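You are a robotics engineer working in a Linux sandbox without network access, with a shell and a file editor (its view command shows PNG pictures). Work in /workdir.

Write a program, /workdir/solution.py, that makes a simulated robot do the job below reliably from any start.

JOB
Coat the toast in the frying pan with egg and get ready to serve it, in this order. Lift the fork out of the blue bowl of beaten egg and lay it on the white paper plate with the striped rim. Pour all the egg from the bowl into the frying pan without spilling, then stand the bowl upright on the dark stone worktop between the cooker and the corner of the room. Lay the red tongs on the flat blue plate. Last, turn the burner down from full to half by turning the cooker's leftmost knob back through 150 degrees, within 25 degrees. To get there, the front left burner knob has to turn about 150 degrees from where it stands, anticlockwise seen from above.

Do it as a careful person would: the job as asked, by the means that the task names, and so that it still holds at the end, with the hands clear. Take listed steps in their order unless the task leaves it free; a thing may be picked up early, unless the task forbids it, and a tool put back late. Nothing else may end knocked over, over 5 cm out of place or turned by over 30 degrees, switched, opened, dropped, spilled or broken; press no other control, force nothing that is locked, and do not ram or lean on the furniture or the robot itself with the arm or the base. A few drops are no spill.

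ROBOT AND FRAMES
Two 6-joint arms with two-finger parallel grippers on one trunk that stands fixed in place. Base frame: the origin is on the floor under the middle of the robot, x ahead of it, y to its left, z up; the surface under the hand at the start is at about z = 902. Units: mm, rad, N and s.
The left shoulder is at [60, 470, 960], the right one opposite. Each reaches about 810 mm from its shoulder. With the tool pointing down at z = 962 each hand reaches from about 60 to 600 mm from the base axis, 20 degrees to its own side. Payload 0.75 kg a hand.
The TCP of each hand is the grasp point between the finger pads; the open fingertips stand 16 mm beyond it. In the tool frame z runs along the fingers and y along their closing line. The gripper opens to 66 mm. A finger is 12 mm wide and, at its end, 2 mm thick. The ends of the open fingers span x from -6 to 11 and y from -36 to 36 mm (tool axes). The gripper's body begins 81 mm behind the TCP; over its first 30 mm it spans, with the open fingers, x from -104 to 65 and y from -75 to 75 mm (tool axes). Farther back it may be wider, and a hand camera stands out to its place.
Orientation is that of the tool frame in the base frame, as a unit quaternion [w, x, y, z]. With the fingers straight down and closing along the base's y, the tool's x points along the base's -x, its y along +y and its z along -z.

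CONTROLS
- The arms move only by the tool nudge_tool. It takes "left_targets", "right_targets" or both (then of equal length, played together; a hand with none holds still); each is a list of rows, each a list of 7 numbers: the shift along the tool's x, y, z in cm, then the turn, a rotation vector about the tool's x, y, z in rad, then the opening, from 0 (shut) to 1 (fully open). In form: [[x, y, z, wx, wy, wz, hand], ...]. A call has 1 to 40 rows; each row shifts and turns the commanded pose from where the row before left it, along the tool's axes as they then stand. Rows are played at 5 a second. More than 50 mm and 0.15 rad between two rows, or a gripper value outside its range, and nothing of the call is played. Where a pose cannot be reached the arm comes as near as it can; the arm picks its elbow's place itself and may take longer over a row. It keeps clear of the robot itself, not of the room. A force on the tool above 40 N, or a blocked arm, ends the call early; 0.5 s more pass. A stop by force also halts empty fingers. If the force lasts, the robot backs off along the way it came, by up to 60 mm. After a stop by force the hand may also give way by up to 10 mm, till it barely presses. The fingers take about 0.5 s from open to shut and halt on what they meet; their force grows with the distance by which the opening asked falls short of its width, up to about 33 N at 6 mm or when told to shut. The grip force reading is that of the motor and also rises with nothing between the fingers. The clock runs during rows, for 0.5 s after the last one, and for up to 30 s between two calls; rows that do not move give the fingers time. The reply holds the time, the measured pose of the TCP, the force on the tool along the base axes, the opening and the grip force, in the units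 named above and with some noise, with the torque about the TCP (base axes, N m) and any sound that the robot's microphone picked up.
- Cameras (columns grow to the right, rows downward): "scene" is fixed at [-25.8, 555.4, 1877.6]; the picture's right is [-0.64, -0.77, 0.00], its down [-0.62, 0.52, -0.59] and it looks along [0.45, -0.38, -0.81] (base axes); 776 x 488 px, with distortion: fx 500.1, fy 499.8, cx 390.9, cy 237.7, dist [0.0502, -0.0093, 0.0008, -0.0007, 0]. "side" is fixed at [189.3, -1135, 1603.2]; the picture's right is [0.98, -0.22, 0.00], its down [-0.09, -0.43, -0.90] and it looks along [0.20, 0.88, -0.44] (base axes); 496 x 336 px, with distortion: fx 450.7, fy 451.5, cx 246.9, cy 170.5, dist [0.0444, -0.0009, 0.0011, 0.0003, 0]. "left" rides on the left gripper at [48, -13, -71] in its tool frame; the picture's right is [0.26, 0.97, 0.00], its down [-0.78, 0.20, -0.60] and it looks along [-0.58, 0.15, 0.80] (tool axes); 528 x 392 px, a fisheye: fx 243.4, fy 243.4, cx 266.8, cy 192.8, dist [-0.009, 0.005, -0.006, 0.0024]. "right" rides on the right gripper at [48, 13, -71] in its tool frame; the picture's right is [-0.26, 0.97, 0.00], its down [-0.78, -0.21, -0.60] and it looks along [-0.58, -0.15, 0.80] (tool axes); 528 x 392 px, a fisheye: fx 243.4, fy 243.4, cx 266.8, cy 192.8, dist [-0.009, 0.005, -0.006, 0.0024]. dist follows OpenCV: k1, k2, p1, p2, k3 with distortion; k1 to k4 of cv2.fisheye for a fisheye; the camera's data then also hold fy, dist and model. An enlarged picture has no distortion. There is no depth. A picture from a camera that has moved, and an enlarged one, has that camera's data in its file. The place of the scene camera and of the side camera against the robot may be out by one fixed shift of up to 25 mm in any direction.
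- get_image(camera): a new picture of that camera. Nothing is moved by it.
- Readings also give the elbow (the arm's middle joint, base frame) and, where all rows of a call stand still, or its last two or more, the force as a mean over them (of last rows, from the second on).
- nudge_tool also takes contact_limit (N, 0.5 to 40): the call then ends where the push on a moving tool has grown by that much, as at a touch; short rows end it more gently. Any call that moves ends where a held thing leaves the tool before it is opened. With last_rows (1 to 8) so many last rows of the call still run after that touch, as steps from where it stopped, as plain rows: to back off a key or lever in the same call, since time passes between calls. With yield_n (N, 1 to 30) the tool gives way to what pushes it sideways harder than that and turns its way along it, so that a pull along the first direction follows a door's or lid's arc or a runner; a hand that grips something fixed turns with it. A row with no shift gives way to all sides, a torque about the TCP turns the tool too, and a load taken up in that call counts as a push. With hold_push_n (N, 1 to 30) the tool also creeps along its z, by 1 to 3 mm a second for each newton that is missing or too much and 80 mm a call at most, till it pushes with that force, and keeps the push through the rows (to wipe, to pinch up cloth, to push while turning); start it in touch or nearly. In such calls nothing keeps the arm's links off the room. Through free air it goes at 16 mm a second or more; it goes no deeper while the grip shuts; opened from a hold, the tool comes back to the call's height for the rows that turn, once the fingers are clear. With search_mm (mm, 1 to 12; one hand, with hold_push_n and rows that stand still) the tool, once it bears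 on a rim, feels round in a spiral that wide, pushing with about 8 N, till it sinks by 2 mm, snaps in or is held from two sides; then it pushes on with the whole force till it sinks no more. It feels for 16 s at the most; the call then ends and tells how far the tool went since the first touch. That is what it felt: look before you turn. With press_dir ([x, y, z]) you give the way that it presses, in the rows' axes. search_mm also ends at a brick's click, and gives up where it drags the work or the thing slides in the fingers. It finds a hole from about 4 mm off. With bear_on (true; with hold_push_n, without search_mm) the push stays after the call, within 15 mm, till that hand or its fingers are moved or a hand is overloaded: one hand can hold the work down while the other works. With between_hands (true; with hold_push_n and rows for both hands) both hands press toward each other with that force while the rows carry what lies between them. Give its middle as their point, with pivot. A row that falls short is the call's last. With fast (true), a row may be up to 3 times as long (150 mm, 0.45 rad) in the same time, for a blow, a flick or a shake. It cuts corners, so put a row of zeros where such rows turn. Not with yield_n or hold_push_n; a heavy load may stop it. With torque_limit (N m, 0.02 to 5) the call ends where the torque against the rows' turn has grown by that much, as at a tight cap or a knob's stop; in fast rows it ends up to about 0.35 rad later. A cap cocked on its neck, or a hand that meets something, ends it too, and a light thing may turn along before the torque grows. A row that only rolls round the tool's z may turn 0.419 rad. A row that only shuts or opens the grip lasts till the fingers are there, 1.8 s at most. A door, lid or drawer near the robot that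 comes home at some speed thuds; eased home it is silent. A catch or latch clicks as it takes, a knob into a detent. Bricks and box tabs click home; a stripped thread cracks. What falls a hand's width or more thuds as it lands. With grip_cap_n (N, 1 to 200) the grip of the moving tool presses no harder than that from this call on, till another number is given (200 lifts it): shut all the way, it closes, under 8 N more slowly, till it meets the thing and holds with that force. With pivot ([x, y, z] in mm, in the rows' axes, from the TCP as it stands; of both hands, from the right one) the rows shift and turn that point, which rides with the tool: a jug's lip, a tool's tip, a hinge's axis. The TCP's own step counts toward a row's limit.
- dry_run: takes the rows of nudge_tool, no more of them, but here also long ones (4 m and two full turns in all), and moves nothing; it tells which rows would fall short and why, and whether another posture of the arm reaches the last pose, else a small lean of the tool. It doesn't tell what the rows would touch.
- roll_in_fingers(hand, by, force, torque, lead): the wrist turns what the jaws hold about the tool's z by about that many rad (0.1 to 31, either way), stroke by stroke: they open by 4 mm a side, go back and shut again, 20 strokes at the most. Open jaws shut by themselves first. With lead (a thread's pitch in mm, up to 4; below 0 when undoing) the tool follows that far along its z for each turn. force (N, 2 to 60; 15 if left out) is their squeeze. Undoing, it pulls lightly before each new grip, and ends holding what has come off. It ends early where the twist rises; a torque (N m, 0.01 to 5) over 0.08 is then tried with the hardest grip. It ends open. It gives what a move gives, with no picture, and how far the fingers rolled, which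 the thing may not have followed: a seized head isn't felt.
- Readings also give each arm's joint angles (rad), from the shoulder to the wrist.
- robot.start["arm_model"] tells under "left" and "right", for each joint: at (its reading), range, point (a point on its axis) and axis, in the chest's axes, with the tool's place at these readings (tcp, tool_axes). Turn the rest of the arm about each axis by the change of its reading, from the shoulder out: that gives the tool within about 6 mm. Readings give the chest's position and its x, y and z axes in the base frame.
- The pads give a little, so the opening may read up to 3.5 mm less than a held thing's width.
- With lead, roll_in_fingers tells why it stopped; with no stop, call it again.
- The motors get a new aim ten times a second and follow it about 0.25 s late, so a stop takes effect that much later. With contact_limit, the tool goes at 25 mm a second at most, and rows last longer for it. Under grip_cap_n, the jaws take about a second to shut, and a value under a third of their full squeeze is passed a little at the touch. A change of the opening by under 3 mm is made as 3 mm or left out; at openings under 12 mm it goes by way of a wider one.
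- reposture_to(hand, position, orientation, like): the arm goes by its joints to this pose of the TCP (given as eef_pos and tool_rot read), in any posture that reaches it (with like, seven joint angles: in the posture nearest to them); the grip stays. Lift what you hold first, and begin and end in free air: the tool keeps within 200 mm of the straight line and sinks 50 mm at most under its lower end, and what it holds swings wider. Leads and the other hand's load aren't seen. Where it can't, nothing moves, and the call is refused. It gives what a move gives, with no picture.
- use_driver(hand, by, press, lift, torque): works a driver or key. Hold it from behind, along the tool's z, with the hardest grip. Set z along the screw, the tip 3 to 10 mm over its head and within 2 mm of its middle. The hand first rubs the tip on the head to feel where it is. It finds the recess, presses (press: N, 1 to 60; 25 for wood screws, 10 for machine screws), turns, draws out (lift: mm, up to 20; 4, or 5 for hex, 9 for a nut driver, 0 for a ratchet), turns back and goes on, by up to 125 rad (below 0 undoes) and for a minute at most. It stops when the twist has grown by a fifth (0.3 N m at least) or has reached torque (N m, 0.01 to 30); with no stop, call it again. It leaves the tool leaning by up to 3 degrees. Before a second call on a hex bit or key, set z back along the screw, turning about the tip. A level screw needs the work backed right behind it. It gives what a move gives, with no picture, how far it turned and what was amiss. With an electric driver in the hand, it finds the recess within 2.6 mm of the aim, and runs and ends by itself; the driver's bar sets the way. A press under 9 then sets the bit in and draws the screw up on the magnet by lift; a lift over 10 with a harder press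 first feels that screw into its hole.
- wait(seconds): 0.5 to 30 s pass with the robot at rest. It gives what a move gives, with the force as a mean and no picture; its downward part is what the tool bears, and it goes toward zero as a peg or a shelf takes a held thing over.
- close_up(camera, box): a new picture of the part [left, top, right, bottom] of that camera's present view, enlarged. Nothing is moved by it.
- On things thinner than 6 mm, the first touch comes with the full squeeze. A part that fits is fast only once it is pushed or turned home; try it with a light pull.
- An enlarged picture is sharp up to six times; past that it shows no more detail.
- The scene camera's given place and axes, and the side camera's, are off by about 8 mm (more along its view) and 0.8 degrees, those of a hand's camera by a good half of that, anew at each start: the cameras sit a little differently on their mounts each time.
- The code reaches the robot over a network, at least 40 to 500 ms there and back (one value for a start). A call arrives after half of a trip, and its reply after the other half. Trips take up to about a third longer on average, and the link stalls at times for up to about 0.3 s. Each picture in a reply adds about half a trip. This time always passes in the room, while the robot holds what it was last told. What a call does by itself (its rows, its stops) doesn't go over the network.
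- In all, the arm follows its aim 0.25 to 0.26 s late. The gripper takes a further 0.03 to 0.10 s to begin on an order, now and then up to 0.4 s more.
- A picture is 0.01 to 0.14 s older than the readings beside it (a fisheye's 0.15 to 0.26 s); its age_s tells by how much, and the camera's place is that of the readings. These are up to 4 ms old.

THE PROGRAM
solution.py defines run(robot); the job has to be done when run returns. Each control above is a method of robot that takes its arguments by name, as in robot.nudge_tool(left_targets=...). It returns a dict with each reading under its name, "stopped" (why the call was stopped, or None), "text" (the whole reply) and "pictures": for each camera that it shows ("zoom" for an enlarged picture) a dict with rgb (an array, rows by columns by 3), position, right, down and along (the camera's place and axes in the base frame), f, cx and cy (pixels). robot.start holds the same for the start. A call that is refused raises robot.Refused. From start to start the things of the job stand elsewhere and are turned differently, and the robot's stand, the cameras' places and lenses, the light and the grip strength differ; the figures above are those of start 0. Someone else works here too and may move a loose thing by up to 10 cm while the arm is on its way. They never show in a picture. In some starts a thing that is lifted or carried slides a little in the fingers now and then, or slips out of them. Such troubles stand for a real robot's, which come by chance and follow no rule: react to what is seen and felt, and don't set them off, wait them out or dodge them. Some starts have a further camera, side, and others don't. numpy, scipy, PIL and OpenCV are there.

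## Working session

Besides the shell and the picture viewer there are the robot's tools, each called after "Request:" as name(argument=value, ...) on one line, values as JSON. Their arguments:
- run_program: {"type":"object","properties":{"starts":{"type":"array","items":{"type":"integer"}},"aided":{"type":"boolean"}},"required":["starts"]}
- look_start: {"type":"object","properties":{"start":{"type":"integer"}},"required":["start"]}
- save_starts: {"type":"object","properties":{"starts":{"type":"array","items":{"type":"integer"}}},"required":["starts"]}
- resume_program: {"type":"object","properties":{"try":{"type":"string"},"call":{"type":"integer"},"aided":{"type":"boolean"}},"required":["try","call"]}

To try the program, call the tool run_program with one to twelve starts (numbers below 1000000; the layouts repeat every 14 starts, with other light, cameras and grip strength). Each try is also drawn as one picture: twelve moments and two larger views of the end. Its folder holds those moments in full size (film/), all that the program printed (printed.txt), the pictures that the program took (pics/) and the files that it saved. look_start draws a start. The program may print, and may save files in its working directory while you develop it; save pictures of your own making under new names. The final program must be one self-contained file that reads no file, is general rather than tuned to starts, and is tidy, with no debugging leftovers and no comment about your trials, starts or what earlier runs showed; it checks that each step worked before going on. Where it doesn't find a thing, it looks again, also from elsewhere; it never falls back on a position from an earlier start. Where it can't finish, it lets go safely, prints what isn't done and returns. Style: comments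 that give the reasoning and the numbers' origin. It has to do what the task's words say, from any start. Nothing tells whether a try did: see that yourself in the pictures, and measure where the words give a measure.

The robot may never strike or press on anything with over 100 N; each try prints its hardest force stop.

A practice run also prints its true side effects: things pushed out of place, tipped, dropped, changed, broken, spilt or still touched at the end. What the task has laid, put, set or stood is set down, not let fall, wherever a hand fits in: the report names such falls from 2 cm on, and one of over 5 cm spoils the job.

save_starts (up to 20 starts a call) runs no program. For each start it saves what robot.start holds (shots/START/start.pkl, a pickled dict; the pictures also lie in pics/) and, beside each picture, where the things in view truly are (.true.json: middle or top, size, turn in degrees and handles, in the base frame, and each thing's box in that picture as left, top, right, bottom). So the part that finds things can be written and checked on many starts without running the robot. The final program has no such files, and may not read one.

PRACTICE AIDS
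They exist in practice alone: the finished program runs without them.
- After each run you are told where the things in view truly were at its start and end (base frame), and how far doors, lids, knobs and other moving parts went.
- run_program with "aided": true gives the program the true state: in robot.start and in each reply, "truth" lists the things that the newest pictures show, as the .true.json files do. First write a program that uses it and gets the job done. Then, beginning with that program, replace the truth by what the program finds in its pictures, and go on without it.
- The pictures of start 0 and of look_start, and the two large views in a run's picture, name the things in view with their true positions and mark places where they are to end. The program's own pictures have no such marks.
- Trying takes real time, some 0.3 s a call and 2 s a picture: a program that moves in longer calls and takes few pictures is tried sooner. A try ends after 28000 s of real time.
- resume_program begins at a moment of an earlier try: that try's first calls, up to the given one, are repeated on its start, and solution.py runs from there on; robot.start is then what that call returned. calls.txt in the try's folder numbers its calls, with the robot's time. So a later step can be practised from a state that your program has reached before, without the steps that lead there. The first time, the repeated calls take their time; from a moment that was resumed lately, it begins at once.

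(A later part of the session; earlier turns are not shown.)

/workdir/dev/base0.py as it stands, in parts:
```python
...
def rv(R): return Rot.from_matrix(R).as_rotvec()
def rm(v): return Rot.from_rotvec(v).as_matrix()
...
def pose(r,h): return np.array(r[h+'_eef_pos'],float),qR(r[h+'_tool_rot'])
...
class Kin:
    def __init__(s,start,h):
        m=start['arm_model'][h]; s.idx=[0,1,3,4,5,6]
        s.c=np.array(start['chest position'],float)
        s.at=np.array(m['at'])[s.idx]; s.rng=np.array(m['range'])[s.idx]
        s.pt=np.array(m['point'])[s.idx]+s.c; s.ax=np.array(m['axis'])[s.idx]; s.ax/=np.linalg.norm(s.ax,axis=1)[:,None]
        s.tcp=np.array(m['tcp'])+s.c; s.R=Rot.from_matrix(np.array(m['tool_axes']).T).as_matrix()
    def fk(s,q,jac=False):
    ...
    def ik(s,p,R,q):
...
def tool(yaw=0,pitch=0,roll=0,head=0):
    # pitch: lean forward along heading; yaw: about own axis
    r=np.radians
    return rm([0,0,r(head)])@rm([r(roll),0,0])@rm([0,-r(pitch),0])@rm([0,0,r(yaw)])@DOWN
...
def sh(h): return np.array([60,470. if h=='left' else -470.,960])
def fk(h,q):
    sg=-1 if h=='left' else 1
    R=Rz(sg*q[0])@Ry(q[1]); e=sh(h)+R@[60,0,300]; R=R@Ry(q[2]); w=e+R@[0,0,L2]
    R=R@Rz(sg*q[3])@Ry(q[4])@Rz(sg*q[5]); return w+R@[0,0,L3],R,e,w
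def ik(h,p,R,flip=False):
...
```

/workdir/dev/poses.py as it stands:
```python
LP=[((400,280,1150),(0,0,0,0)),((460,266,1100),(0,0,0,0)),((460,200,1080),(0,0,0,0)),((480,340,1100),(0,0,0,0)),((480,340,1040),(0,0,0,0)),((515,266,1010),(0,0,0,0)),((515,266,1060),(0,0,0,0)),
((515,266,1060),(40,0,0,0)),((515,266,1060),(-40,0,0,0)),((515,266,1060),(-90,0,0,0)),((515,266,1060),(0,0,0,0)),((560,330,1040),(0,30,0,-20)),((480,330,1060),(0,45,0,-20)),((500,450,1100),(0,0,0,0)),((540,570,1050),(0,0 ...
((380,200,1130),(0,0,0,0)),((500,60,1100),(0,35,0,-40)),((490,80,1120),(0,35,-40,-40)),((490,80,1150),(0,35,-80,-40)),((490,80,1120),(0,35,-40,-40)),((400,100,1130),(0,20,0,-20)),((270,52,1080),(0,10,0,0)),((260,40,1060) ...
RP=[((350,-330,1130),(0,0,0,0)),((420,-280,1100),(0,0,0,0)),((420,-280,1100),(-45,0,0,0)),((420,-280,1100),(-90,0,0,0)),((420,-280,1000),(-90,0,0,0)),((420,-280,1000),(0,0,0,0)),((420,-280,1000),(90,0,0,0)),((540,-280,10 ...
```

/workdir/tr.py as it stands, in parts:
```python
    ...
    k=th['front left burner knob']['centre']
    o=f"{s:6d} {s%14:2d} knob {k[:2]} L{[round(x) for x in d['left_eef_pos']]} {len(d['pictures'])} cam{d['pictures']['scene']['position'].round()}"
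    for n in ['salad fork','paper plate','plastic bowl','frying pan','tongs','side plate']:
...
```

View /tmp/m.png

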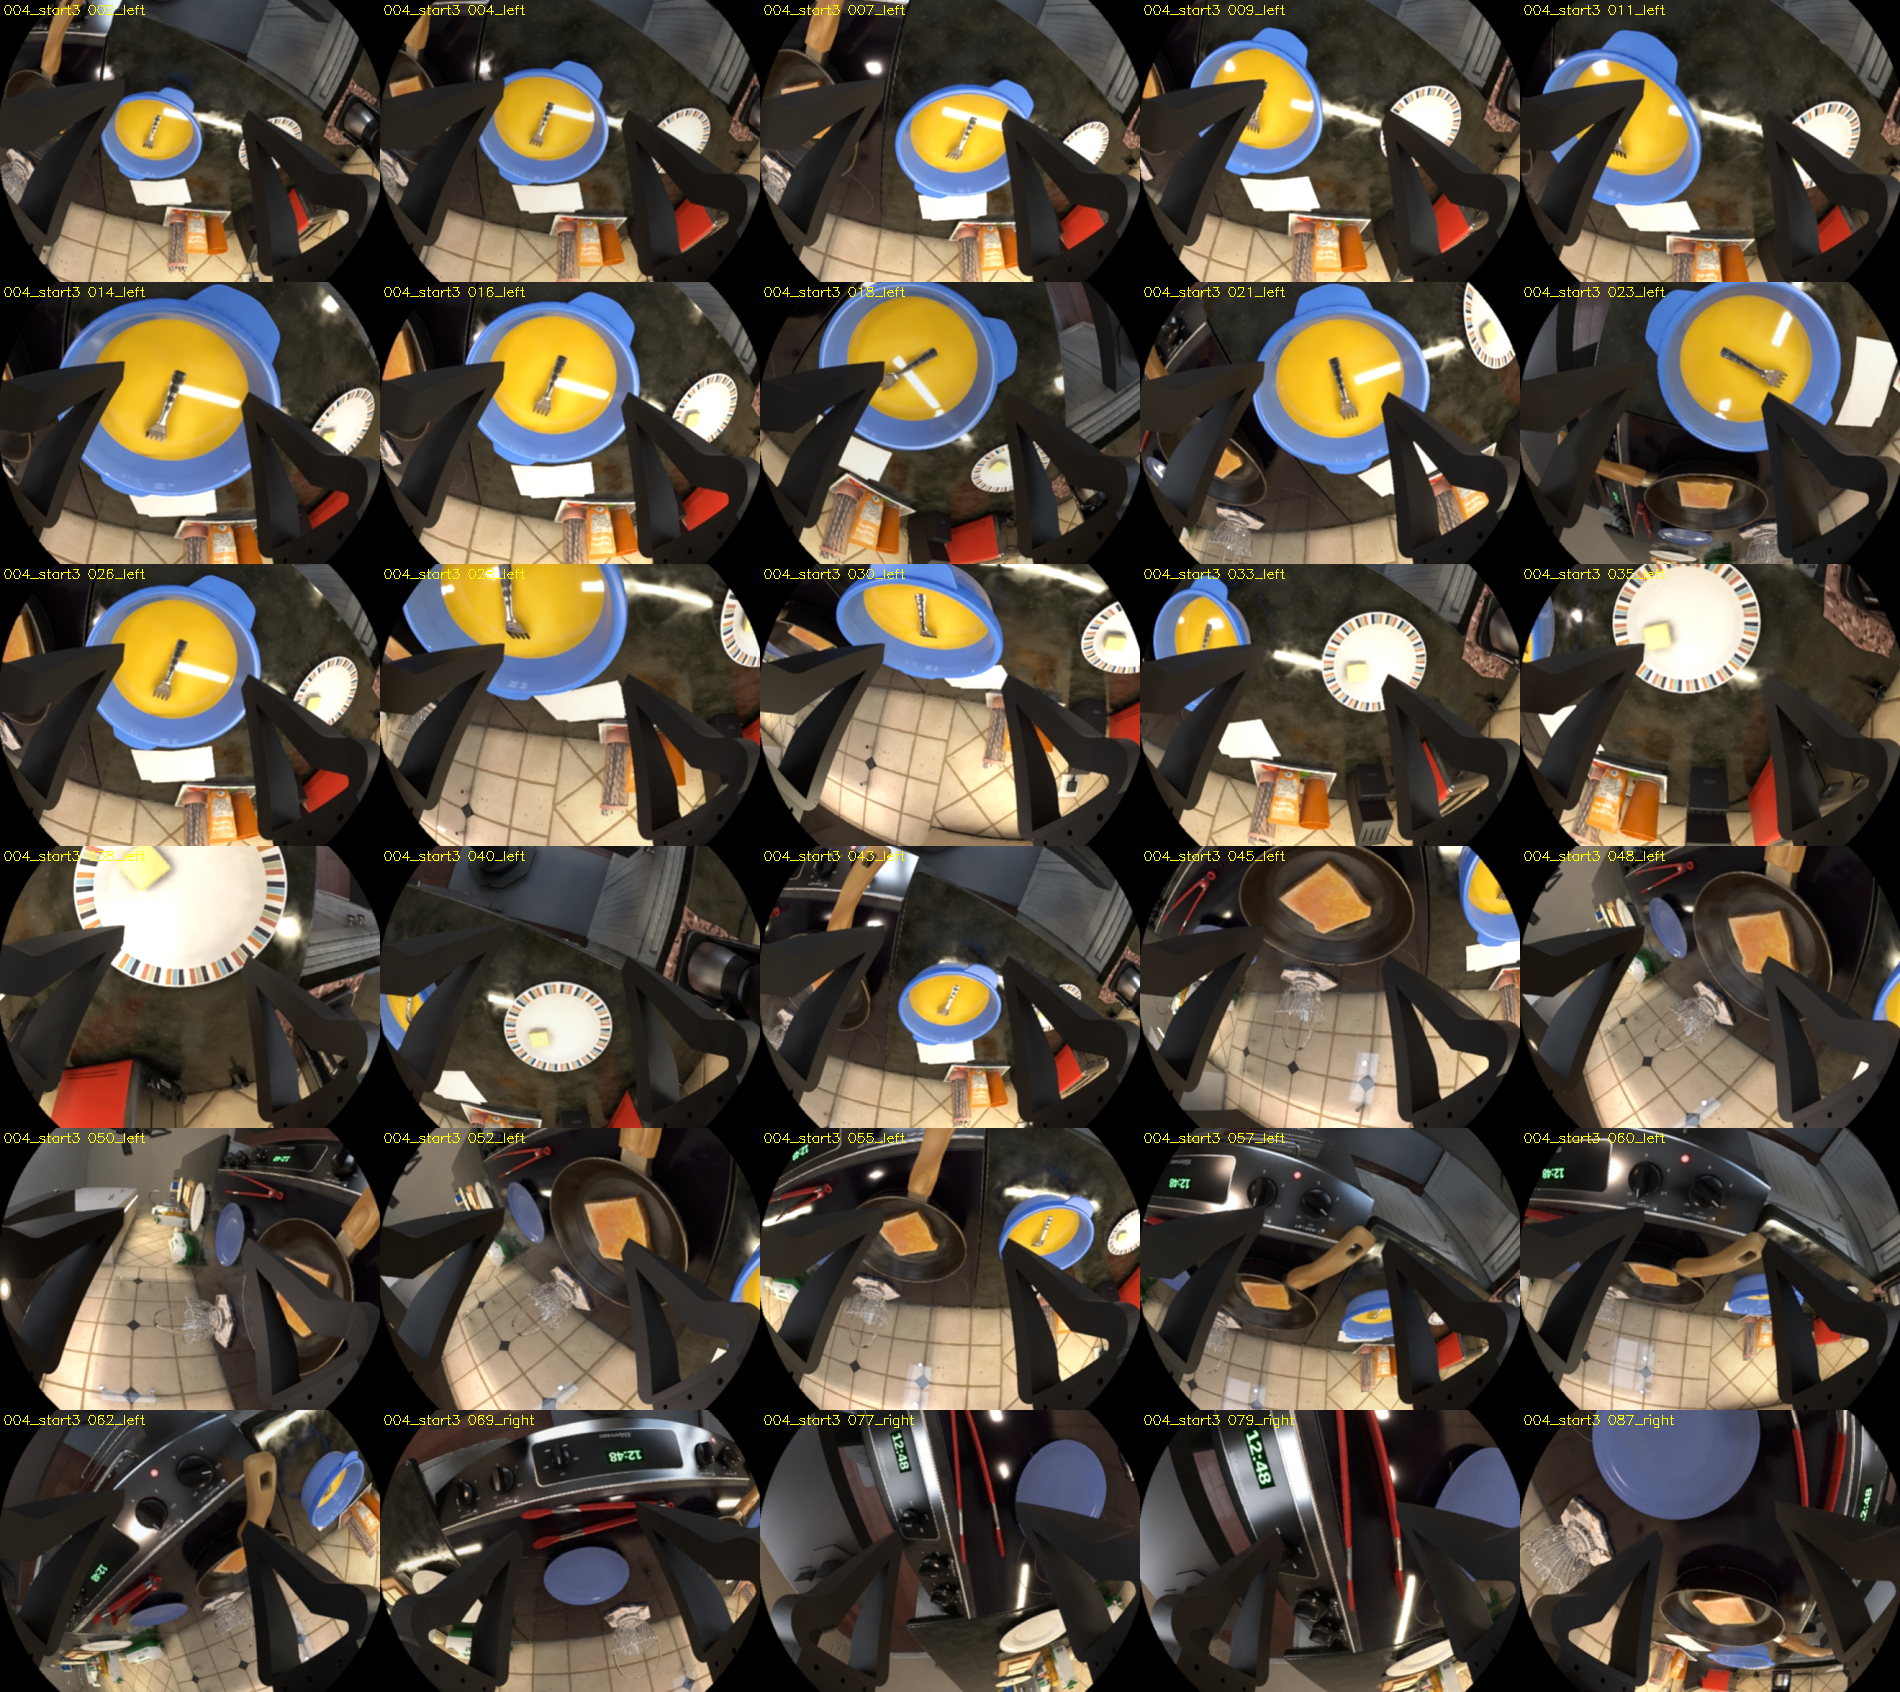

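```bash
cd /workdir; cat > dev/cam.py <<'E'
import numpy as np, cv2
def camR(p): return np.array([p['right'],p['down'],p['along']],float).T
def orth(R):
    u,_,v=np.linalg.svd(R); return u@v
def rays(p,uv):
    uv=np.asarray(uv,float).reshape(-1,2); x=(uv[:,0]-p['cx'])/p['f']; y=(uv[:,1]-p['cy'])/p.get('fy',p['f'])
    m=p.get('model')
    if m=='fisheye':
        k=p['dist']; td=np.hypot(x,y)+1e-12; t=td.copy()
        for _ in range(8): t2=t*t; t=td/(1+t2*(k[0]+t2*(k[1]+t2*(k[2]+t2*k[3]))))
        s=np.sin(t)/td; return np.c_[x*s,y*s,np.cos(t)]
    if m=='radial':
        q=cv2.undistortPoints(np.c_[x,y].reshape(-1,1,2),np.eye(3),np.array(p['dist'],float)).reshape(-1,2); x,y=q.T
    d=np.c_[x,y,np.ones(len(x))]; return d/np.linalg.norm(d,axis=1)[:,None]
def pix(p,c):
    c=np.asarray(c,float).reshape(-1,3); m=p.get('model')
    if m=='fisheye':
        k=p['dist']; r=np.hypot(c[:,0],c[:,1])+1e-12; t=np.arctan2(r,c[:,2]); t2=t*t
        s=t*(1+t2*(k[0]+t2*(k[1]+t2*(k[2]+t2*k[3]))))/r; x,y=c[:,0]*s,c[:,1]*s
    else:
        z=np.maximum(c[:,2],1e-6); x,y=c[:,0]/z,c[:,1]/z
        if m=='radial':
            k=p['dist']; r2=x*x+y*y; g=1+r2*(k[0]+r2*(k[1]+r2*k[4]))
            x,y=x*g+2*k[2]*x*y+k[3]*(r2+2*x*x),y*g+k[2]*(r2+2*y*y)+2*k[3]*x*y
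    return np.c_[x*p['f']+p['cx'],y*p.get('fy',p['f'])+p['cy']]
E
cat > dev/sfm.py <<'E'
exec(open('/workdir/dev/base0.py').read());exec(open('/workdir/dev/cam.py').read())
import sys, scipy.sparse as sp, scipy.sparse.linalg as spl
run=sys.argv[1]; log=pickle.load(open(f'runs/{run}/log.pkl','rb'))
P=[l[2]['pictures'][l[0]] for l in log]; H=[l[0] for l in log]; n=len(P)
mask={}
for h in set(H):
    g=np.array([cv2.GaussianBlur(cv2.cvtColor(p['rgb'],cv2.COLOR_RGB2GRAY),(0,0),1) for p,hh in zip(P,H) if hh==h]).max(0)
    mask[h]=cv2.erode((g>75).astype(np.uint8),np.ones((9,9))); cv2.imwrite(f'/tmp/mask_{h}.png',mask[h]*255)
sift=cv2.SIFT_create(contrastThreshold=0.012,enable_precise_upscale=True)
B=[];D=[];UV=[]
for p,h in zip(P,H):
    g=cv2.cvtColor(p['rgb'],cv2.COLOR_RGB2GRAY)
    k,d=sift.detectAndCompute(g,mask[h]); uv=np.array([x.pt for x in k]); B.append(rays(p,uv)); D.append(np.sqrt(d/d.sum(1)[:,None])); UV.append(uv)
R0=[orth(camR(p)) for p in P]; C0=[np.array(p['position'],float) for p in P]
par={}
def find(a):
    while par.setdefault(a,a)!=a: a=par[a]
    return a
for i in range(n):
    for j in range(i):
        S=D[i]@D[j].T; a=S.argmax(1); b=S.argmax(0); s2=np.sqrt(np.maximum(2-2*np.sort(S,1)[:,-2:],1e-9))
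        ok=(b[a]==np.arange(len(a)))&(s2[:,1]<0.8*s2[:,0]); ii=np.where(ok)[0]; jj=a[ii]
        wi=B[i][ii]@R0[i].T; wj=B[j][jj]@R0[j].T; t=C0[j]-C0[i]
        nn=np.cross(wi,t); nn/=np.linalg.norm(nn,axis=1)[:,None]+1e-9
        k=(np.abs((nn*wj).sum(1))<0.13)&((wi*wj).sum(1)>0.6)&(B[i][ii,2]>0.3)&(B[j][jj,2]>0.3); ii,jj=ii[k],jj[k]
        if len(ii)<14: continue
        E,m=cv2.findEssentialMat(B[i][ii,:2]/B[i][ii,2:],B[j][jj,:2]/B[j][jj,2:],np.eye(3),cv2.USAC_MAGSAC,0.999,0.004)
        if m is None or m.sum()<12: continue
        for u,v in zip(ii[m.ravel()>0],jj[m.ravel()>0]): par[find((i,u))]=find((j,v))
T={}
for a in list(par): T.setdefault(find(a),[]).append(a)
T=[t for t in T.values() if len(t)>=3 and len({a[0] for a in t})==len(t)]
X=[];obs=[]
for t in T:
    A=np.zeros((3,3));b=np.zeros(3)
    for i,u in t: w=R0[i]@B[i][u]; M=np.eye(3)-np.outer(w,w); A+=M;b+=M@C0[i]
    if np.linalg.eigvalsh(A)[0]<0.01: continue
    x=np.linalg.solve(A,b)
    if min(((x-C0[i])/np.linalg.norm(x-C0[i]))@(R0[i]@B[i][u]) for i,u in t)<0.985 or min(np.linalg.norm(x-C0[i]) for i,u in t)<80: continue
    obs+=[(i,len(X),u) for i,u in t]; X.append(x)
X=np.array(X); oi=np.array([o[0] for o in obs]); oj=np.array([o[1] for o in obs]); ob=np.array([B[o[0]][o[2]] for o in obs])
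R=np.array(R0);C=np.array(C0); m=len(X)
def skew(v): z=np.zeros(len(v)); return np.array([[z,-v[:,2],v[:,1]],[v[:,2],z,-v[:,0]],[-v[:,1],v[:,0],z]]).transpose(2,0,1)
for it in range(40):
    d=X[oj]-C[oi]; L=np.linalg.norm(d,axis=1); u=d/L[:,None]; w=np.einsum('nij,nj->ni',R[oi],ob)
    r=(u-w)*243; e=np.linalg.norm(r,axis=1); c=max(0.6,8*0.8**it); W=1/np.sqrt(1+(e/c)**2)/0.5
    JX=(np.eye(3)-u[:,:,None]*u[:,None,:])/L[:,None,None]*243; JR=skew(w)*243
    Jb=np.concatenate([JR,-JX,JX],2)*W[:,None,None]
    cols=np.c_[oi[:,None]*6+np.arange(6),n*6+oj[:,None]*3+np.arange(3)]
    J=sp.coo_matrix((Jb.ravel(),(np.repeat(np.arange(3*len(oi)),9),np.repeat(cols,3,0).ravel())),shape=(3*len(oi),6*n+3*m)).tocsr()
    pw=np.r_[np.tile([1/0.15]*3+[1/20]*3,n),np.full(3*m,1e-3)]
    pr=np.r_[np.array([np.r_[rv(R[i]@R0[i].T),C[i]-C0[i]] for i in range(n)]).ravel(),np.zeros(3*m)]
    dx=-spl.spsolve((J.T@J+sp.diags(pw**2)).tocsc(),J.T@(r*W[:,None]).ravel()+pw**2*pr)
    for i in range(n): R[i]=rm(dx[6*i:6*i+3])@R[i]; C[i]+=dx[6*i+3:6*i+6]
    X+=dx[6*n:].reshape(-1,3)
print(m,len(oi),np.median(e),np.mean(e<1))
pickle.dump(dict(R=R,C=C,X=X,oi=oi,oj=oj,ob=ob,e=e),open(f'runs/{run}/sfm.pkl','wb'))
for i in range(n):
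    print(i,H[i][0],((oi==i)&(e<1)).sum(),C0[i],'dC',C[i]-C0[i],'dR',np.degrees(rv(R[i]@R0[i].T)),'tool',np.degrees(pose(log[i][1],H[i])[1].T@rv(R[i]@R0[i].T)))
E
time python3 dev/sfm.py 004_start3
```

```text
981 4735 0.22316491182644496 0.8906019007391763
0 l 240 [ 351.2  269.7 1226.5] dC [1.7 6.8 0.3] dR [0.1 1.1 1.9] tool [-0.1  1.  -1.9]
1 l 251 [ 411.   254.9 1173.3] dC [1.2 3.8 1. ] dR [0.1 1.1 1.8] tool [-0.1  1.1 -1.8]
2 l 184 [ 412.5  191.1 1153.3] dC [0.5 4.1 2.6] dR [0.2 0.9 1.8] tool [-0.2  0.9 -1.8]
3 l 251 [ 438.7  327.6 1161.7] dC [ 1.1  1.9 -1.2] dR [0.1 1.4 1.8] tool [-0.   1.4 -1.8]
4 l 183 [ 436.6  329.  1102.5] dC [ 1.4  0.5 -1. ] dR [0.  1.4 1.4] tool [ 0.   1.4 -1.4]
5 l 114 [ 466.7  255.4 1081.9] dC [ 0.7 -0.1  1.3] dR [0.1 1.2 1.5] tool [-0.1  1.2 -1.5]
6 l 210 [ 467.6  255.  1132.6] dC [0.6 1.3 1. ] dR [0.1 1.2 1.8] tool [-0.1  1.2 -1.8]
7 l 113 [ 487.6  226.8 1131.3] dC [-5.4  5.2  0. ] dR [0.2 1.  1.8] tool [-0.8  0.7 -1.8]
8 l 123 [ 471.   288.4 1131.6] dC [ 2.  -5.5  0.9] dR [0.2 1.3 1.8] tool [ 0.7  1.1 -1.8]
9 l 26 [ 503.6  315.3 1130.5] dC [ -2.4 -12.    0.1] dR [0.1 1.4 1.7] tool [ 1.4  0.1 -1.7]
10 l 222 [ 468.2  254.3 1131. ] dC [0.3 1.4 1.1] dR [0.1 1.2 1.8] tool [-0.1  1.2 -1.8]
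11 l 98 [ 486.3  343.9 1067.1] dC [ 4.  -5.7  1.2] dR [-1.1  1.9  0.9] tool [ 1.1  1.3 -1.6]
12 l 60 [ 398.   348.2 1068.5] dC [ 5.4 -3.3 -0.9] dR [-1.7  1.6  0.1] tool [ 1.4  1.  -1.6]
13 l 172 [ 450.4  437.5 1170.1] dC [ 2.7  0.2 -3.5] dR [-0.4  1.9  1.7] tool [ 0.4  1.9 -1.8]
14 l 52 [ 490.8  557.4 1119.6] dC [ 3.5 -3.1 -6.4] dR [-0.8  2.2  1.5] tool [ 0.8  2.1 -1.6]
15 l 2 [ 529.8  523.4 1061. ] dC [-3.6  0.  -6.2] dR [-1.   2.6  1.3] tool [-1.7  2.2 -1.3]
16 l 44 [ 378.6  492.8 1152.9] dC [ 2.  -0.2 -6.5] dR [0.3 2.1 1.4] tool [ 0.1  2.  -1.5]
17 l 203 [ 333.6  187.7 1201.4] dC [1.6 7.4 2.3] dR [0.3 0.7 1.9] tool [-0.2  0.7 -1.9]
18 l 91 [ 429.8  103.4 1132.1] dC [ 2.4 -2.4  8.6] dR [-0.8  1.4  1.3] tool [ 0.6  0.6 -1.9]
19 l 95 [ 442.5  136.2 1139. ] dC [ 1.  -4.8  2.3] dR [-0.1  2.4 -0.8] tool [ 1.   1.8 -1.3]
20 l 73 [ 448.1  153.5 1172. ] dC [-2.9 -9.   0. ] dR [-0.4  2.  -2.8] tool [ 0.9  3.  -1.6]
21 l 87 [ 442.3  138.8 1133.8] dC [ 0.7 -4.8  2.2] dR [-0.1  2.4 -0.8] tool [ 1.   1.9 -1.3]
22 l 123 [ 331.4  113.6 1181.4] dC [3.3 4.7 6.8] dR [-0.6  0.6  2. ] tool [ 0.   0.3 -2.1]
23 l 106 [ 212.4   38.  1145.3] dC [2.6 9.2 7.6] dR [-0.3 -0.4  2. ] tool [-0.1 -0.4 -2. ]
24 l 83 [ 187.7   23.8 1095.3] dC [ 4.1  8.3 10.4] dR [-1.2 -0.9  2. ] tool [ 0.2 -0.9 -2.3]
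25 l 62 [ 199.6   72.  1100.8] dC [ 4.9 -1.6 10.2] dR [-1.1 -0.8  2. ] tool [-0.6 -0.5 -2.3]
26 l 156 [ 256.7  183.5 1213.5] dC [2.9 9.4 2. ] dR [0.3 0.3 1.9] tool [-0.3  0.3 -1.9]
27 l 264 [ 351.   269.9 1221.6] dC [1.8 6.4 0.3] dR [0.1 1.1 1.9] tool [-0.1  1.1 -1.9]
28 r 100 [ 300.5 -316.5 1201.5] dC [ -0.9  -1.2 -11. ] dR [ 0.3 -5.   4.9] tool [-0.3 -5.  -4.8]
29 r 90 [ 372.3 -266.9 1171.9] dC [-4.3 -4.1 -8. ] dR [ 0.5 -4.9  4.7] tool [-0.4 -4.9 -4.7]
30 r 41 [ 396.3 -236.  1168.6] dC [-10.5  -5.7  -4.7] dR [ 0.8 -5.1  4.7] tool [-4.2 -3.1 -4.7]
31 r 45 [ 434.  -230.7 1167.9] dC [-14.9  -2.1  -0.8] dR [ 0.8 -5.2  4.7] tool [-5.2  0.8 -4.6]
32 r 30 [ 433.5 -230.  1071.4] dC [ 2.4 -1.9 -2.7] dR [-0.2 -0.6  4. ] tool [-0.6 -0.1 -4. ]
33 r 46 [ 372.4 -265.8 1070.3] dC [-0.3 -7.4 -2.2] dR [ 0.4 -4.9  4.5] tool [-0.4 -4.9 -4.4]
34 r 13 [ 407.4 -326.7 1070.2] dC [ 3.2  3.5 -0.1] dR [ 0.1 -5.   4.5] tool [ 5.  -0.1 -4.5]
35 r 31 [ 513.3 -327.9 1107.8] dC [-3.8  5.   3.9] dR [-0.7 -5.1  4.8] tool [ 5.2 -0.1 -4.8]
36 r 38 [ 480.6 -266.9 1101.4] dC [-8.3 -3.4 -1. ] dR [-0.7 -5.4  4.5] tool [-0.1 -5.4 -4.5]
37 r 95 [ 305.8 -314.7 1194.1] dC [-0.8 -1.4 -9.9] dR [ 0.4 -5.   4.9] tool [-0.4 -5.  -4.8]
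real	0m18.450s
user	0m24.568s
sys	0m0.739s
```

```bash
cd /workdir; python3 dev/sfm.py 004_start1 | head -1;  python3 dev/sfm.py 004_start14 | head -1; cat > dev/fitq.py <<'E'
exec(open('/workdir/dev/base0.py').read());exec(open('/workdir/dev/cam.py').read())
import sys
from scipy.optimize import least_squares
def grav(h,q):
    def U(q):
        p,R,e,w=fk(h,q); s=sh(h); return 9.81e-3*(0.8*(s[2]+e[2])/2+0.6*(e[2]+w[2])/2+0.3*w[2]+0.7*(w+R[:,2]*100)[2])
    return np.array([(U(q+1e-4*v)-U(q))/1e-4 for v in np.eye(6)])
for run in sys.argv[1:]:
  log=pickle.load(open(f'runs/{run}/log.pkl','rb')); S=pickle.load(open(f'runs/{run}/sfm.pkl','rb'))
  for h in ['left']:
    I=[i for i,l in enumerate(log) if l[0]==h and ((S['oi']==i)&(S['e']<1)).sum()>40]
    dat=[]
    for i in I:
        p=log[i][2]['pictures'][h]; pt,Rt=pose(log[i][1],h); q=ik(h,pt,Rt)[0]
        dat.append((q,Rt.T@(np.array(p['position'])-pt),Rt.T@orth(camR(p)),S['C'][i],S['R'][i],grav(h,q)))
    for mode in (0,1,2):
        def res(x,show=False):
            o=[]
            for q,c,Rc,C,R,g in dat:
                dq=x[:6]+(mode>0)*(-x[19:25]*g)+(mode>1)*(-x[25:31]*np.tanh(g/0.05))
                p,Rt,_,_=fk(h,q+dq); Cm=p+Rt@(c+x[6:9]); Rm=Rt@rm(x[9:12])@Rc
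                G=rm(x[12:15]); o.append(np.r_[(G@(C-[450,250,1100])*(1+x[18])+[450,250,1100]+x[15:18]-Cm)/0.5,rv(G@R@Rm.T)/0.002])
            if show: return np.array(o)*np.r_[[.5]*3,[np.degrees(0.002)]*3]
            return np.r_[np.ravel(o),x[:6]/0.05,x[6:9]/3,x[9:12]/0.005,x[12:15]/0.1,x[15:18]/50,x[18]/0.1,x[19:25]/0.05,x[25:31]/0.02]
        f=least_squares(res,np.zeros(31),x_scale='jac');x=f.x
        np.set_printoptions(precision=2)
        print(run,h,mode,'rms',np.sqrt((res(x,1)**2).mean(0)),'\n  dq',np.degrees(x[:6]),'mount',x[6:9],np.degrees(x[9:12]),'gauge',np.degrees(x[12:15]),x[15:19],'\n  k',np.degrees(x[19:25]),'bl',np.degrees(x[25:]))
E
python3 dev/fitq.py 004_start1 004_start3 004_start14
```

```text
730 3311 0.2885439511610718 0.8423437028088191
538 2265 0.2411619812238262 0.8799116997792494
004_start1 left 0 rms [0.74 1.16 1.03 0.21 0.13 0.19] 
  dq [ 0.45  1.23 -1.08 -2.69 -4.37  2.15] mount [ 0.63  0.28 -2.77] [ 0.36 -0.19 -0.04] gauge [-0.91 -3.77  1.46] [16.73 -5.5  -2.19  0.03] 
  k [0. 0. 0. 0. 0. 0.] bl [0. 0. 0. 0. 0. 0.]
004_start1 left 1 rms [0.78 1.17 1.02 0.19 0.15 0.19] 
  dq [ 0.46  1.11 -1.19 -2.71 -4.36  2.16] mount [ 0.62  0.11 -2.54] [ 0.36 -0.2  -0.04] gauge [-0.85 -3.72  1.47] [16.74 -5.59 -2.84  0.03] 
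  k [-0.    0.02  0.04  0.27 -0.07  0.  ] bl [0. 0. 0. 0. 0. 0.]
004_start1 left 2 rms [0.8  1.12 0.95 0.19 0.13 0.2 ] 
  dq [ 0.45  0.93 -1.24 -2.6  -4.29  2.19] mount [ 0.49  0.04 -2.4 ] [ 0.3  -0.22 -0.04] gauge [-0.91 -3.7   1.5 ] [16.73 -5.94 -2.51  0.03] 
  k [-0.    0.03  0.08  0.74  1.22 -0.  ] bl [-0.    0.15 -0.2  -0.16 -0.41  0.  ]
004_start3 left 0 rms [0.41 0.38 0.56 0.06 0.1  0.04] 
  dq [ 0.35 -0.43  0.12 -1.33  2.02  2.47] mount [-6.95  7.1   4.38] [ 0.18  0.01 -0.05] gauge [ 1.63 -0.11  0.73] [ 1.01  7.03 -2.07  0.  ] 
  k [0. 0. 0. 0. 0. 0.] bl [0. 0. 0. 0. 0. 0.]
004_start3 left 1 rms [0.33 0.39 0.53 0.06 0.07 0.05] 
  dq [ 0.35 -0.3  -0.84 -1.34  2.06  2.47] mount [-7.23  6.9   4.34] [ 0.21  0.03 -0.05] gauge [ 1.61 -0.11  0.73] [ 1.34  6.79 -1.9   0.  ] 
  k [-0.   -0.02  0.24 -0.02 -0.73  0.  ] bl [0. 0. 0. 0. 0. 0.]
004_start3 left 2 rms [0.34 0.38 0.53 0.05 0.07 0.05] 
  dq [ 0.35 -0.26 -0.73 -1.34  2.06  2.47] mount [-7.24  6.87  4.33] [ 0.21  0.03 -0.05] gauge [ 1.59 -0.14  0.73] [ 1.32  6.76 -1.67  0.  ] 
  k [-0.   -0.02  0.24  0.12 -0.72 -0.  ] bl [-0.   -0.04 -0.12 -0.07 -0.    0.  ]
004_start14 left 0 rms [0.56 0.65 0.68 0.09 0.06 0.08] 
  dq [ 0.08  0.68 -0.02 -2.51  1.26  0.53] mount [ 4.32 -1.73 -1.21] [-0.29 -0.12 -0.  ] gauge [ 1.88  0.89 -0.01] [-4.44  6.16 -5.97 -0.  ] 
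  k [0. 0. 0. 0. 0. 0.] bl [0. 0. 0. 0. 0. 0.]
004_start14 left 1 rms [0.53 0.62 0.66 0.08 0.08 0.08] 
  dq [ 0.08  0.89 -1.   -2.53  1.43  0.54] mount [ 4.28 -1.67 -0.6 ] [-0.26 -0.17 -0.  ] gauge [1.83 0.75 0.01] [-4.77  6.4  -4.86 -0.  ] 
  k [-0.   -0.04  0.22 -0.97  2.11  0.  ] bl [0. 0. 0. 0. 0. 0.]
004_start14 left 2 rms [0.49 0.63 0.64 0.08 0.08 0.08] 
  dq [ 0.08  0.75 -0.97 -2.58  1.39  0.54] mount [ 4.3  -1.66 -0.44] [-0.26 -0.15 -0.  ] gauge [1.79 0.69 0.01] [-4.86  6.44 -4.58 -0.  ] 
  k [-0.   -0.05  0.26 -0.29  0.09  0.  ] bl [-0.    0.12 -0.16 -0.95  0.26  0.  ]
```

```bash
cd /workdir; cat > /tmp/a.py <<'E'
exec(open('/workdir/dev/base0.py').read());exec(open('/workdir/dev/poses.py').read())
np.set_printoptions(precision=2,floatmode='fixed',sign=' ')
log=pickle.load(open('runs/004_start3/log.pkl','rb'))
st=pickle.load(open('shots/3/start.pkl','rb'))
for h,PP in(('left',LP),('right',RP)):
    p0,R0=pose(st,h)
    for (p,a),l in zip(PP,[l for l in log if l[0]==h]):
        p=np.array(p,float);R=tool(*a);q=ik(h,p,R)[0]
        qq=ik(h,p0+(p-p0)*0.9,R0@rm(0.9*rv(R0.T@R)))[0]; qs=ik(h,p0,R0)[0]
        print(' '.join('%6.1f'%x for x in np.degrees(q-qs)),'|',' '.join('%5.1f'%x for x in np.degrees(q-qq)),'|',' '.join('%5.2f'%x for x in np.degrees(ik(h,*pose(l[1],h))[0]-q)),np.round(pose(l[1],h)[0]-p)); p0,R0=p,R
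print(log[3][2].keys())
E
python3 /tmp/a.py
```

```text
 -30.2   -4.3   19.2   -0.0  -15.3  -30.3 |  -2.8   0.9  -0.0   0.0  -0.9  -2.8 | -0.31 -0.14 -0.66  0.26  0.53 -0.10 [-0.00  2.00  4.00]
  -2.2   10.8   -5.8    0.0   -5.0   -2.2 |  -0.2   1.2  -0.9   0.0  -0.3  -0.2 | -0.16 -0.23  0.25  0.27  0.23  0.02 [-2.00  1.00  0.00]
   7.0    8.0   -9.0    0.0    1.0    7.0 |   0.7   1.0  -1.2   0.0   0.3   0.7 | -0.41 -0.62  0.88  0.23 -0.54 -0.35 [ 0.00  3.00  1.00]
 -16.8  -10.4   12.7    0.0   -2.2  -16.8 |  -1.8  -0.5   0.3   0.0   0.1  -1.8 | -0.35  1.59 -0.05  0.41 -0.22 -0.14 [  5.00  -0.00 -12.00]
   0.0   -1.9   14.4    0.0  -12.5    0.0 |   0.0  -0.0   1.2   0.0  -1.2   0.0 | -0.44  1.48 -0.04  0.43 -0.02 -0.32 [  3.00   1.00 -11.00]
   7.0   13.4  -15.3    0.0    1.9    7.0 |   0.6   1.5  -2.0   0.0   0.4   0.6 | -0.23 -0.27  0.60  0.36 -0.37 -0.09 [-0.00  1.00 -1.00]
   0.0    2.3  -13.6    0.0   11.3    0.0 |   0.0   0.4  -1.7   0.0   1.3   0.0 | -0.22 -0.05  0.07  0.32 -0.16 -0.14 [ 1.00  1.00  0.00]
   0.0    0.0    0.0    0.0    0.0   40.0 |   0.0   0.0   0.0   0.0   0.0   4.0 | -0.24  0.47 -0.54  0.41  0.32 -0.37 [ 1.00  0.00 -1.00]
   0.0    0.0    0.0    0.0    0.0  -80.0 |   0.0   0.0   0.0   0.0   0.0  -8.0 | -0.27  0.31 -0.36  0.62  0.35 -0.10 [ 0.00  0.00 -1.00]
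   0.0    0.0    0.0    0.0    0.0  -50.0 |   0.0   0.0   0.0   0.0   0.0  -5.0 | -0.22  0.46 -0.48  0.40  0.29  0.04 [ 1.00  0.00 -2.00]
   0.0    0.0    0.0    0.0    0.0   90.0 |   0.0   0.0   0.0   0.0   0.0   9.0 | -0.22  0.47 -0.43  0.57  0.35 -0.31 [ 0.00 -0.00 -2.00]
  -9.5  -19.7   39.7    3.3  -49.9  -30.7 |  -1.3  -1.1   2.9   1.7  -4.7  -4.1 | -0.18  1.61 -0.10  0.76  0.11 -0.33 [  2.00  -1.00 -14.00]
   3.1  -21.7   28.8   -0.3  -22.2    2.4 |   0.4  -2.0   2.5  -0.3  -1.9   0.5 | -0.54  1.11  0.43  1.47 -0.09 -1.08 [  1.00   1.00 -11.00]
 -15.1   27.7  -54.2   -3.0   71.4    6.8 |  -1.3   4.3  -7.2  -0.6   7.4   0.5 | -0.18 -0.40  1.14  0.95 -0.55 -0.30 [-2.00 -2.00 -3.00]
 -14.4   10.4   -6.8    0.0   -3.6  -14.4 |  -1.3   1.5  -1.5   0.0   0.0  -1.3 | -0.25  0.08  0.53  1.00  0.31 -0.07 [-2.00 -2.00 -3.00]
   0.0   -1.2   11.6    0.0  -10.4   60.0 |   0.0  -0.0   1.0   0.0  -1.0   6.0 | -0.28  1.49 -0.05  0.93 -0.06 -0.39 [  1.00  -1.00 -12.00]
   7.4  -20.6   16.5   -1.2   19.1  -52.9 |   1.2  -1.9   1.3  -0.6   2.0  -4.9 | -0.93  1.79 -0.14  0.85 -0.35 -0.63 [  5.00   3.00 -10.00]
  44.5    8.2  -22.4    1.2   -0.7   44.8 |   3.9   3.5  -6.0  -0.9   1.3   3.6 | -0.26  0.26 -0.18  0.43 -0.12 -0.24 [ 2.00 -1.00 -1.00]
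   3.5   13.5   -8.1   -2.3  -40.3  -36.3 |  -0.2   1.8  -1.1   1.0  -4.2  -4.3 | -0.09  0.14 -0.38  0.12  0.90  0.24 [-1.00  2.00 -1.00]
 -13.8   -4.7   11.2   44.7   -1.5   -7.6 |  -1.2  -0.3   1.4   4.4   0.1  -0.9 | -0.14  2.37 -1.11 -0.06  0.35  0.43 [  7.00  -3.00 -17.00]
  -6.5    2.8    8.4   40.5    4.2   -4.1 |  -0.3   0.3   1.1   3.9   0.5  -0.4 | -0.07  0.33 -1.08 -0.12  0.18  0.33 [ 2.00 -0.00  3.00]
   6.5   -2.8   -8.4  -40.5   -4.2    4.1 |   1.0  -0.3  -0.5  -4.2  -0.4   0.5 | -0.43  2.14  0.30  0.44  0.31 -0.14 [  6.00   0.00 -23.00]
  21.6   -3.5   -8.6  -52.7   24.9   33.4 |   2.3   0.9  -1.8  -4.2   4.0   1.9 | -0.38 -0.14  0.30  0.65 -0.23 -0.11 [ 1.00  1.00 -1.00]
  15.8   -0.1    8.2    1.0    5.1   36.2 |   1.5   0.4   0.3   0.6   0.5   3.5 | -0.07  0.40 -1.08 -0.11  0.09 -0.38 [ 2.00 -2.00  3.00]
   7.7   -2.8   11.1  -14.9  -10.8    9.5 |   0.8  -0.1   1.0  -1.6  -0.9   1.1 | -0.00  1.59 -0.46  0.03  0.30 -0.17 [  1.00  -3.00 -11.00]
   0.0    0.0    0.0    0.0    0.0  -60.0 |   0.0   0.0   0.0   0.0   0.0  -6.0 | -0.04  1.48 -0.12 -0.20 -0.04  0.31 [  2.00  -2.00 -11.00]
 -26.6  -14.0   -1.9   24.2   22.4   33.0 |  -3.5  -1.0  -0.5   2.7   2.1   3.2 | -0.01  1.45  0.06 -0.17 -0.12 -0.29 [  4.00  -3.00 -10.00]
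 -19.2    6.2   -8.3    0.0    2.0  -19.2 |  -1.8   1.1  -1.5   0.0   0.4  -1.8 | -0.26 -0.61  1.01  0.26 -0.66 -0.17 [-1.00  2.00 -1.00]
  25.9   13.6   -7.6   -0.0   -6.3   25.6 |   1.9   1.8  -1.4  -0.0  -0.4   1.9 |  0.21 -0.20  0.24 -0.21  0.06  0.27 [-1.00 -0.00 -0.00]
   2.1   16.0  -14.1    0.0   -2.0    2.1 |   0.2   1.7  -1.8   0.0   0.0   0.2 |  0.04  0.52 -0.79 -0.25  0.79 -0.24 [ 1.00 -0.00  0.00]
   0.0    0.0    0.0    0.0    0.0   45.0 |   0.0   0.0   0.0   0.0   0.0   4.5 |  0.13  0.44 -0.10 -0.48 -0.13 -0.03 [ 2.00  0.00 -3.00]
   0.0    0.0    0.0    0.0    0.0   45.0 |   0.0   0.0   0.0   0.0   0.0   4.5 |  0.14  0.39  0.02 -0.44 -0.19  0.06 [ 2.00  0.00 -3.00]
   0.0   -0.3   19.7    0.0  -19.3    0.0 |   0.0   0.3   1.6   0.0  -1.8   0.0 |  0.28  0.31 -0.50 -0.48  0.17  0.35 [ 1.00  1.00  0.00]
   0.0    0.0    0.0    0.0    0.0  -90.0 |   0.0   0.0   0.0   0.0   0.0  -9.0 |  0.22  0.27 -0.20 -0.46  0.04  0.52 [ 1.00  0.00 -1.00]
   0.0    0.0    0.0    0.0    0.0  -90.0 |   0.0   0.0   0.0   0.0   0.0  -9.0 |  0.22  0.30 -0.08 -0.43  0.01  0.61 [ 0.00  0.00 -2.00]
  -4.7   16.3  -31.5   -3.9    6.0   -4.8 |  -0.4   2.1  -4.0  -0.3   1.0  -0.5 |  0.09 -0.19  0.35 -0.02  0.05  0.17 [-2.00  0.00 -0.00]
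   0.0    0.0    0.0    0.0    0.0   90.0 |   0.0   0.0   0.0   0.0   0.0   9.0 |  0.05  0.30 -0.35 -0.23  0.42  0.03 [ 0.00 -0.00 -1.00]
   2.7  -32.0   25.9    3.9   15.3    2.8 |   0.4  -2.8   1.3   0.4   2.3   0.5 |  0.22  1.01  0.37 -0.48 -0.51  0.24 [ 4.00  1.00 -8.00]
dict_keys(['stopped', 'text', 'taken', 'truth', 'pictures'])
```

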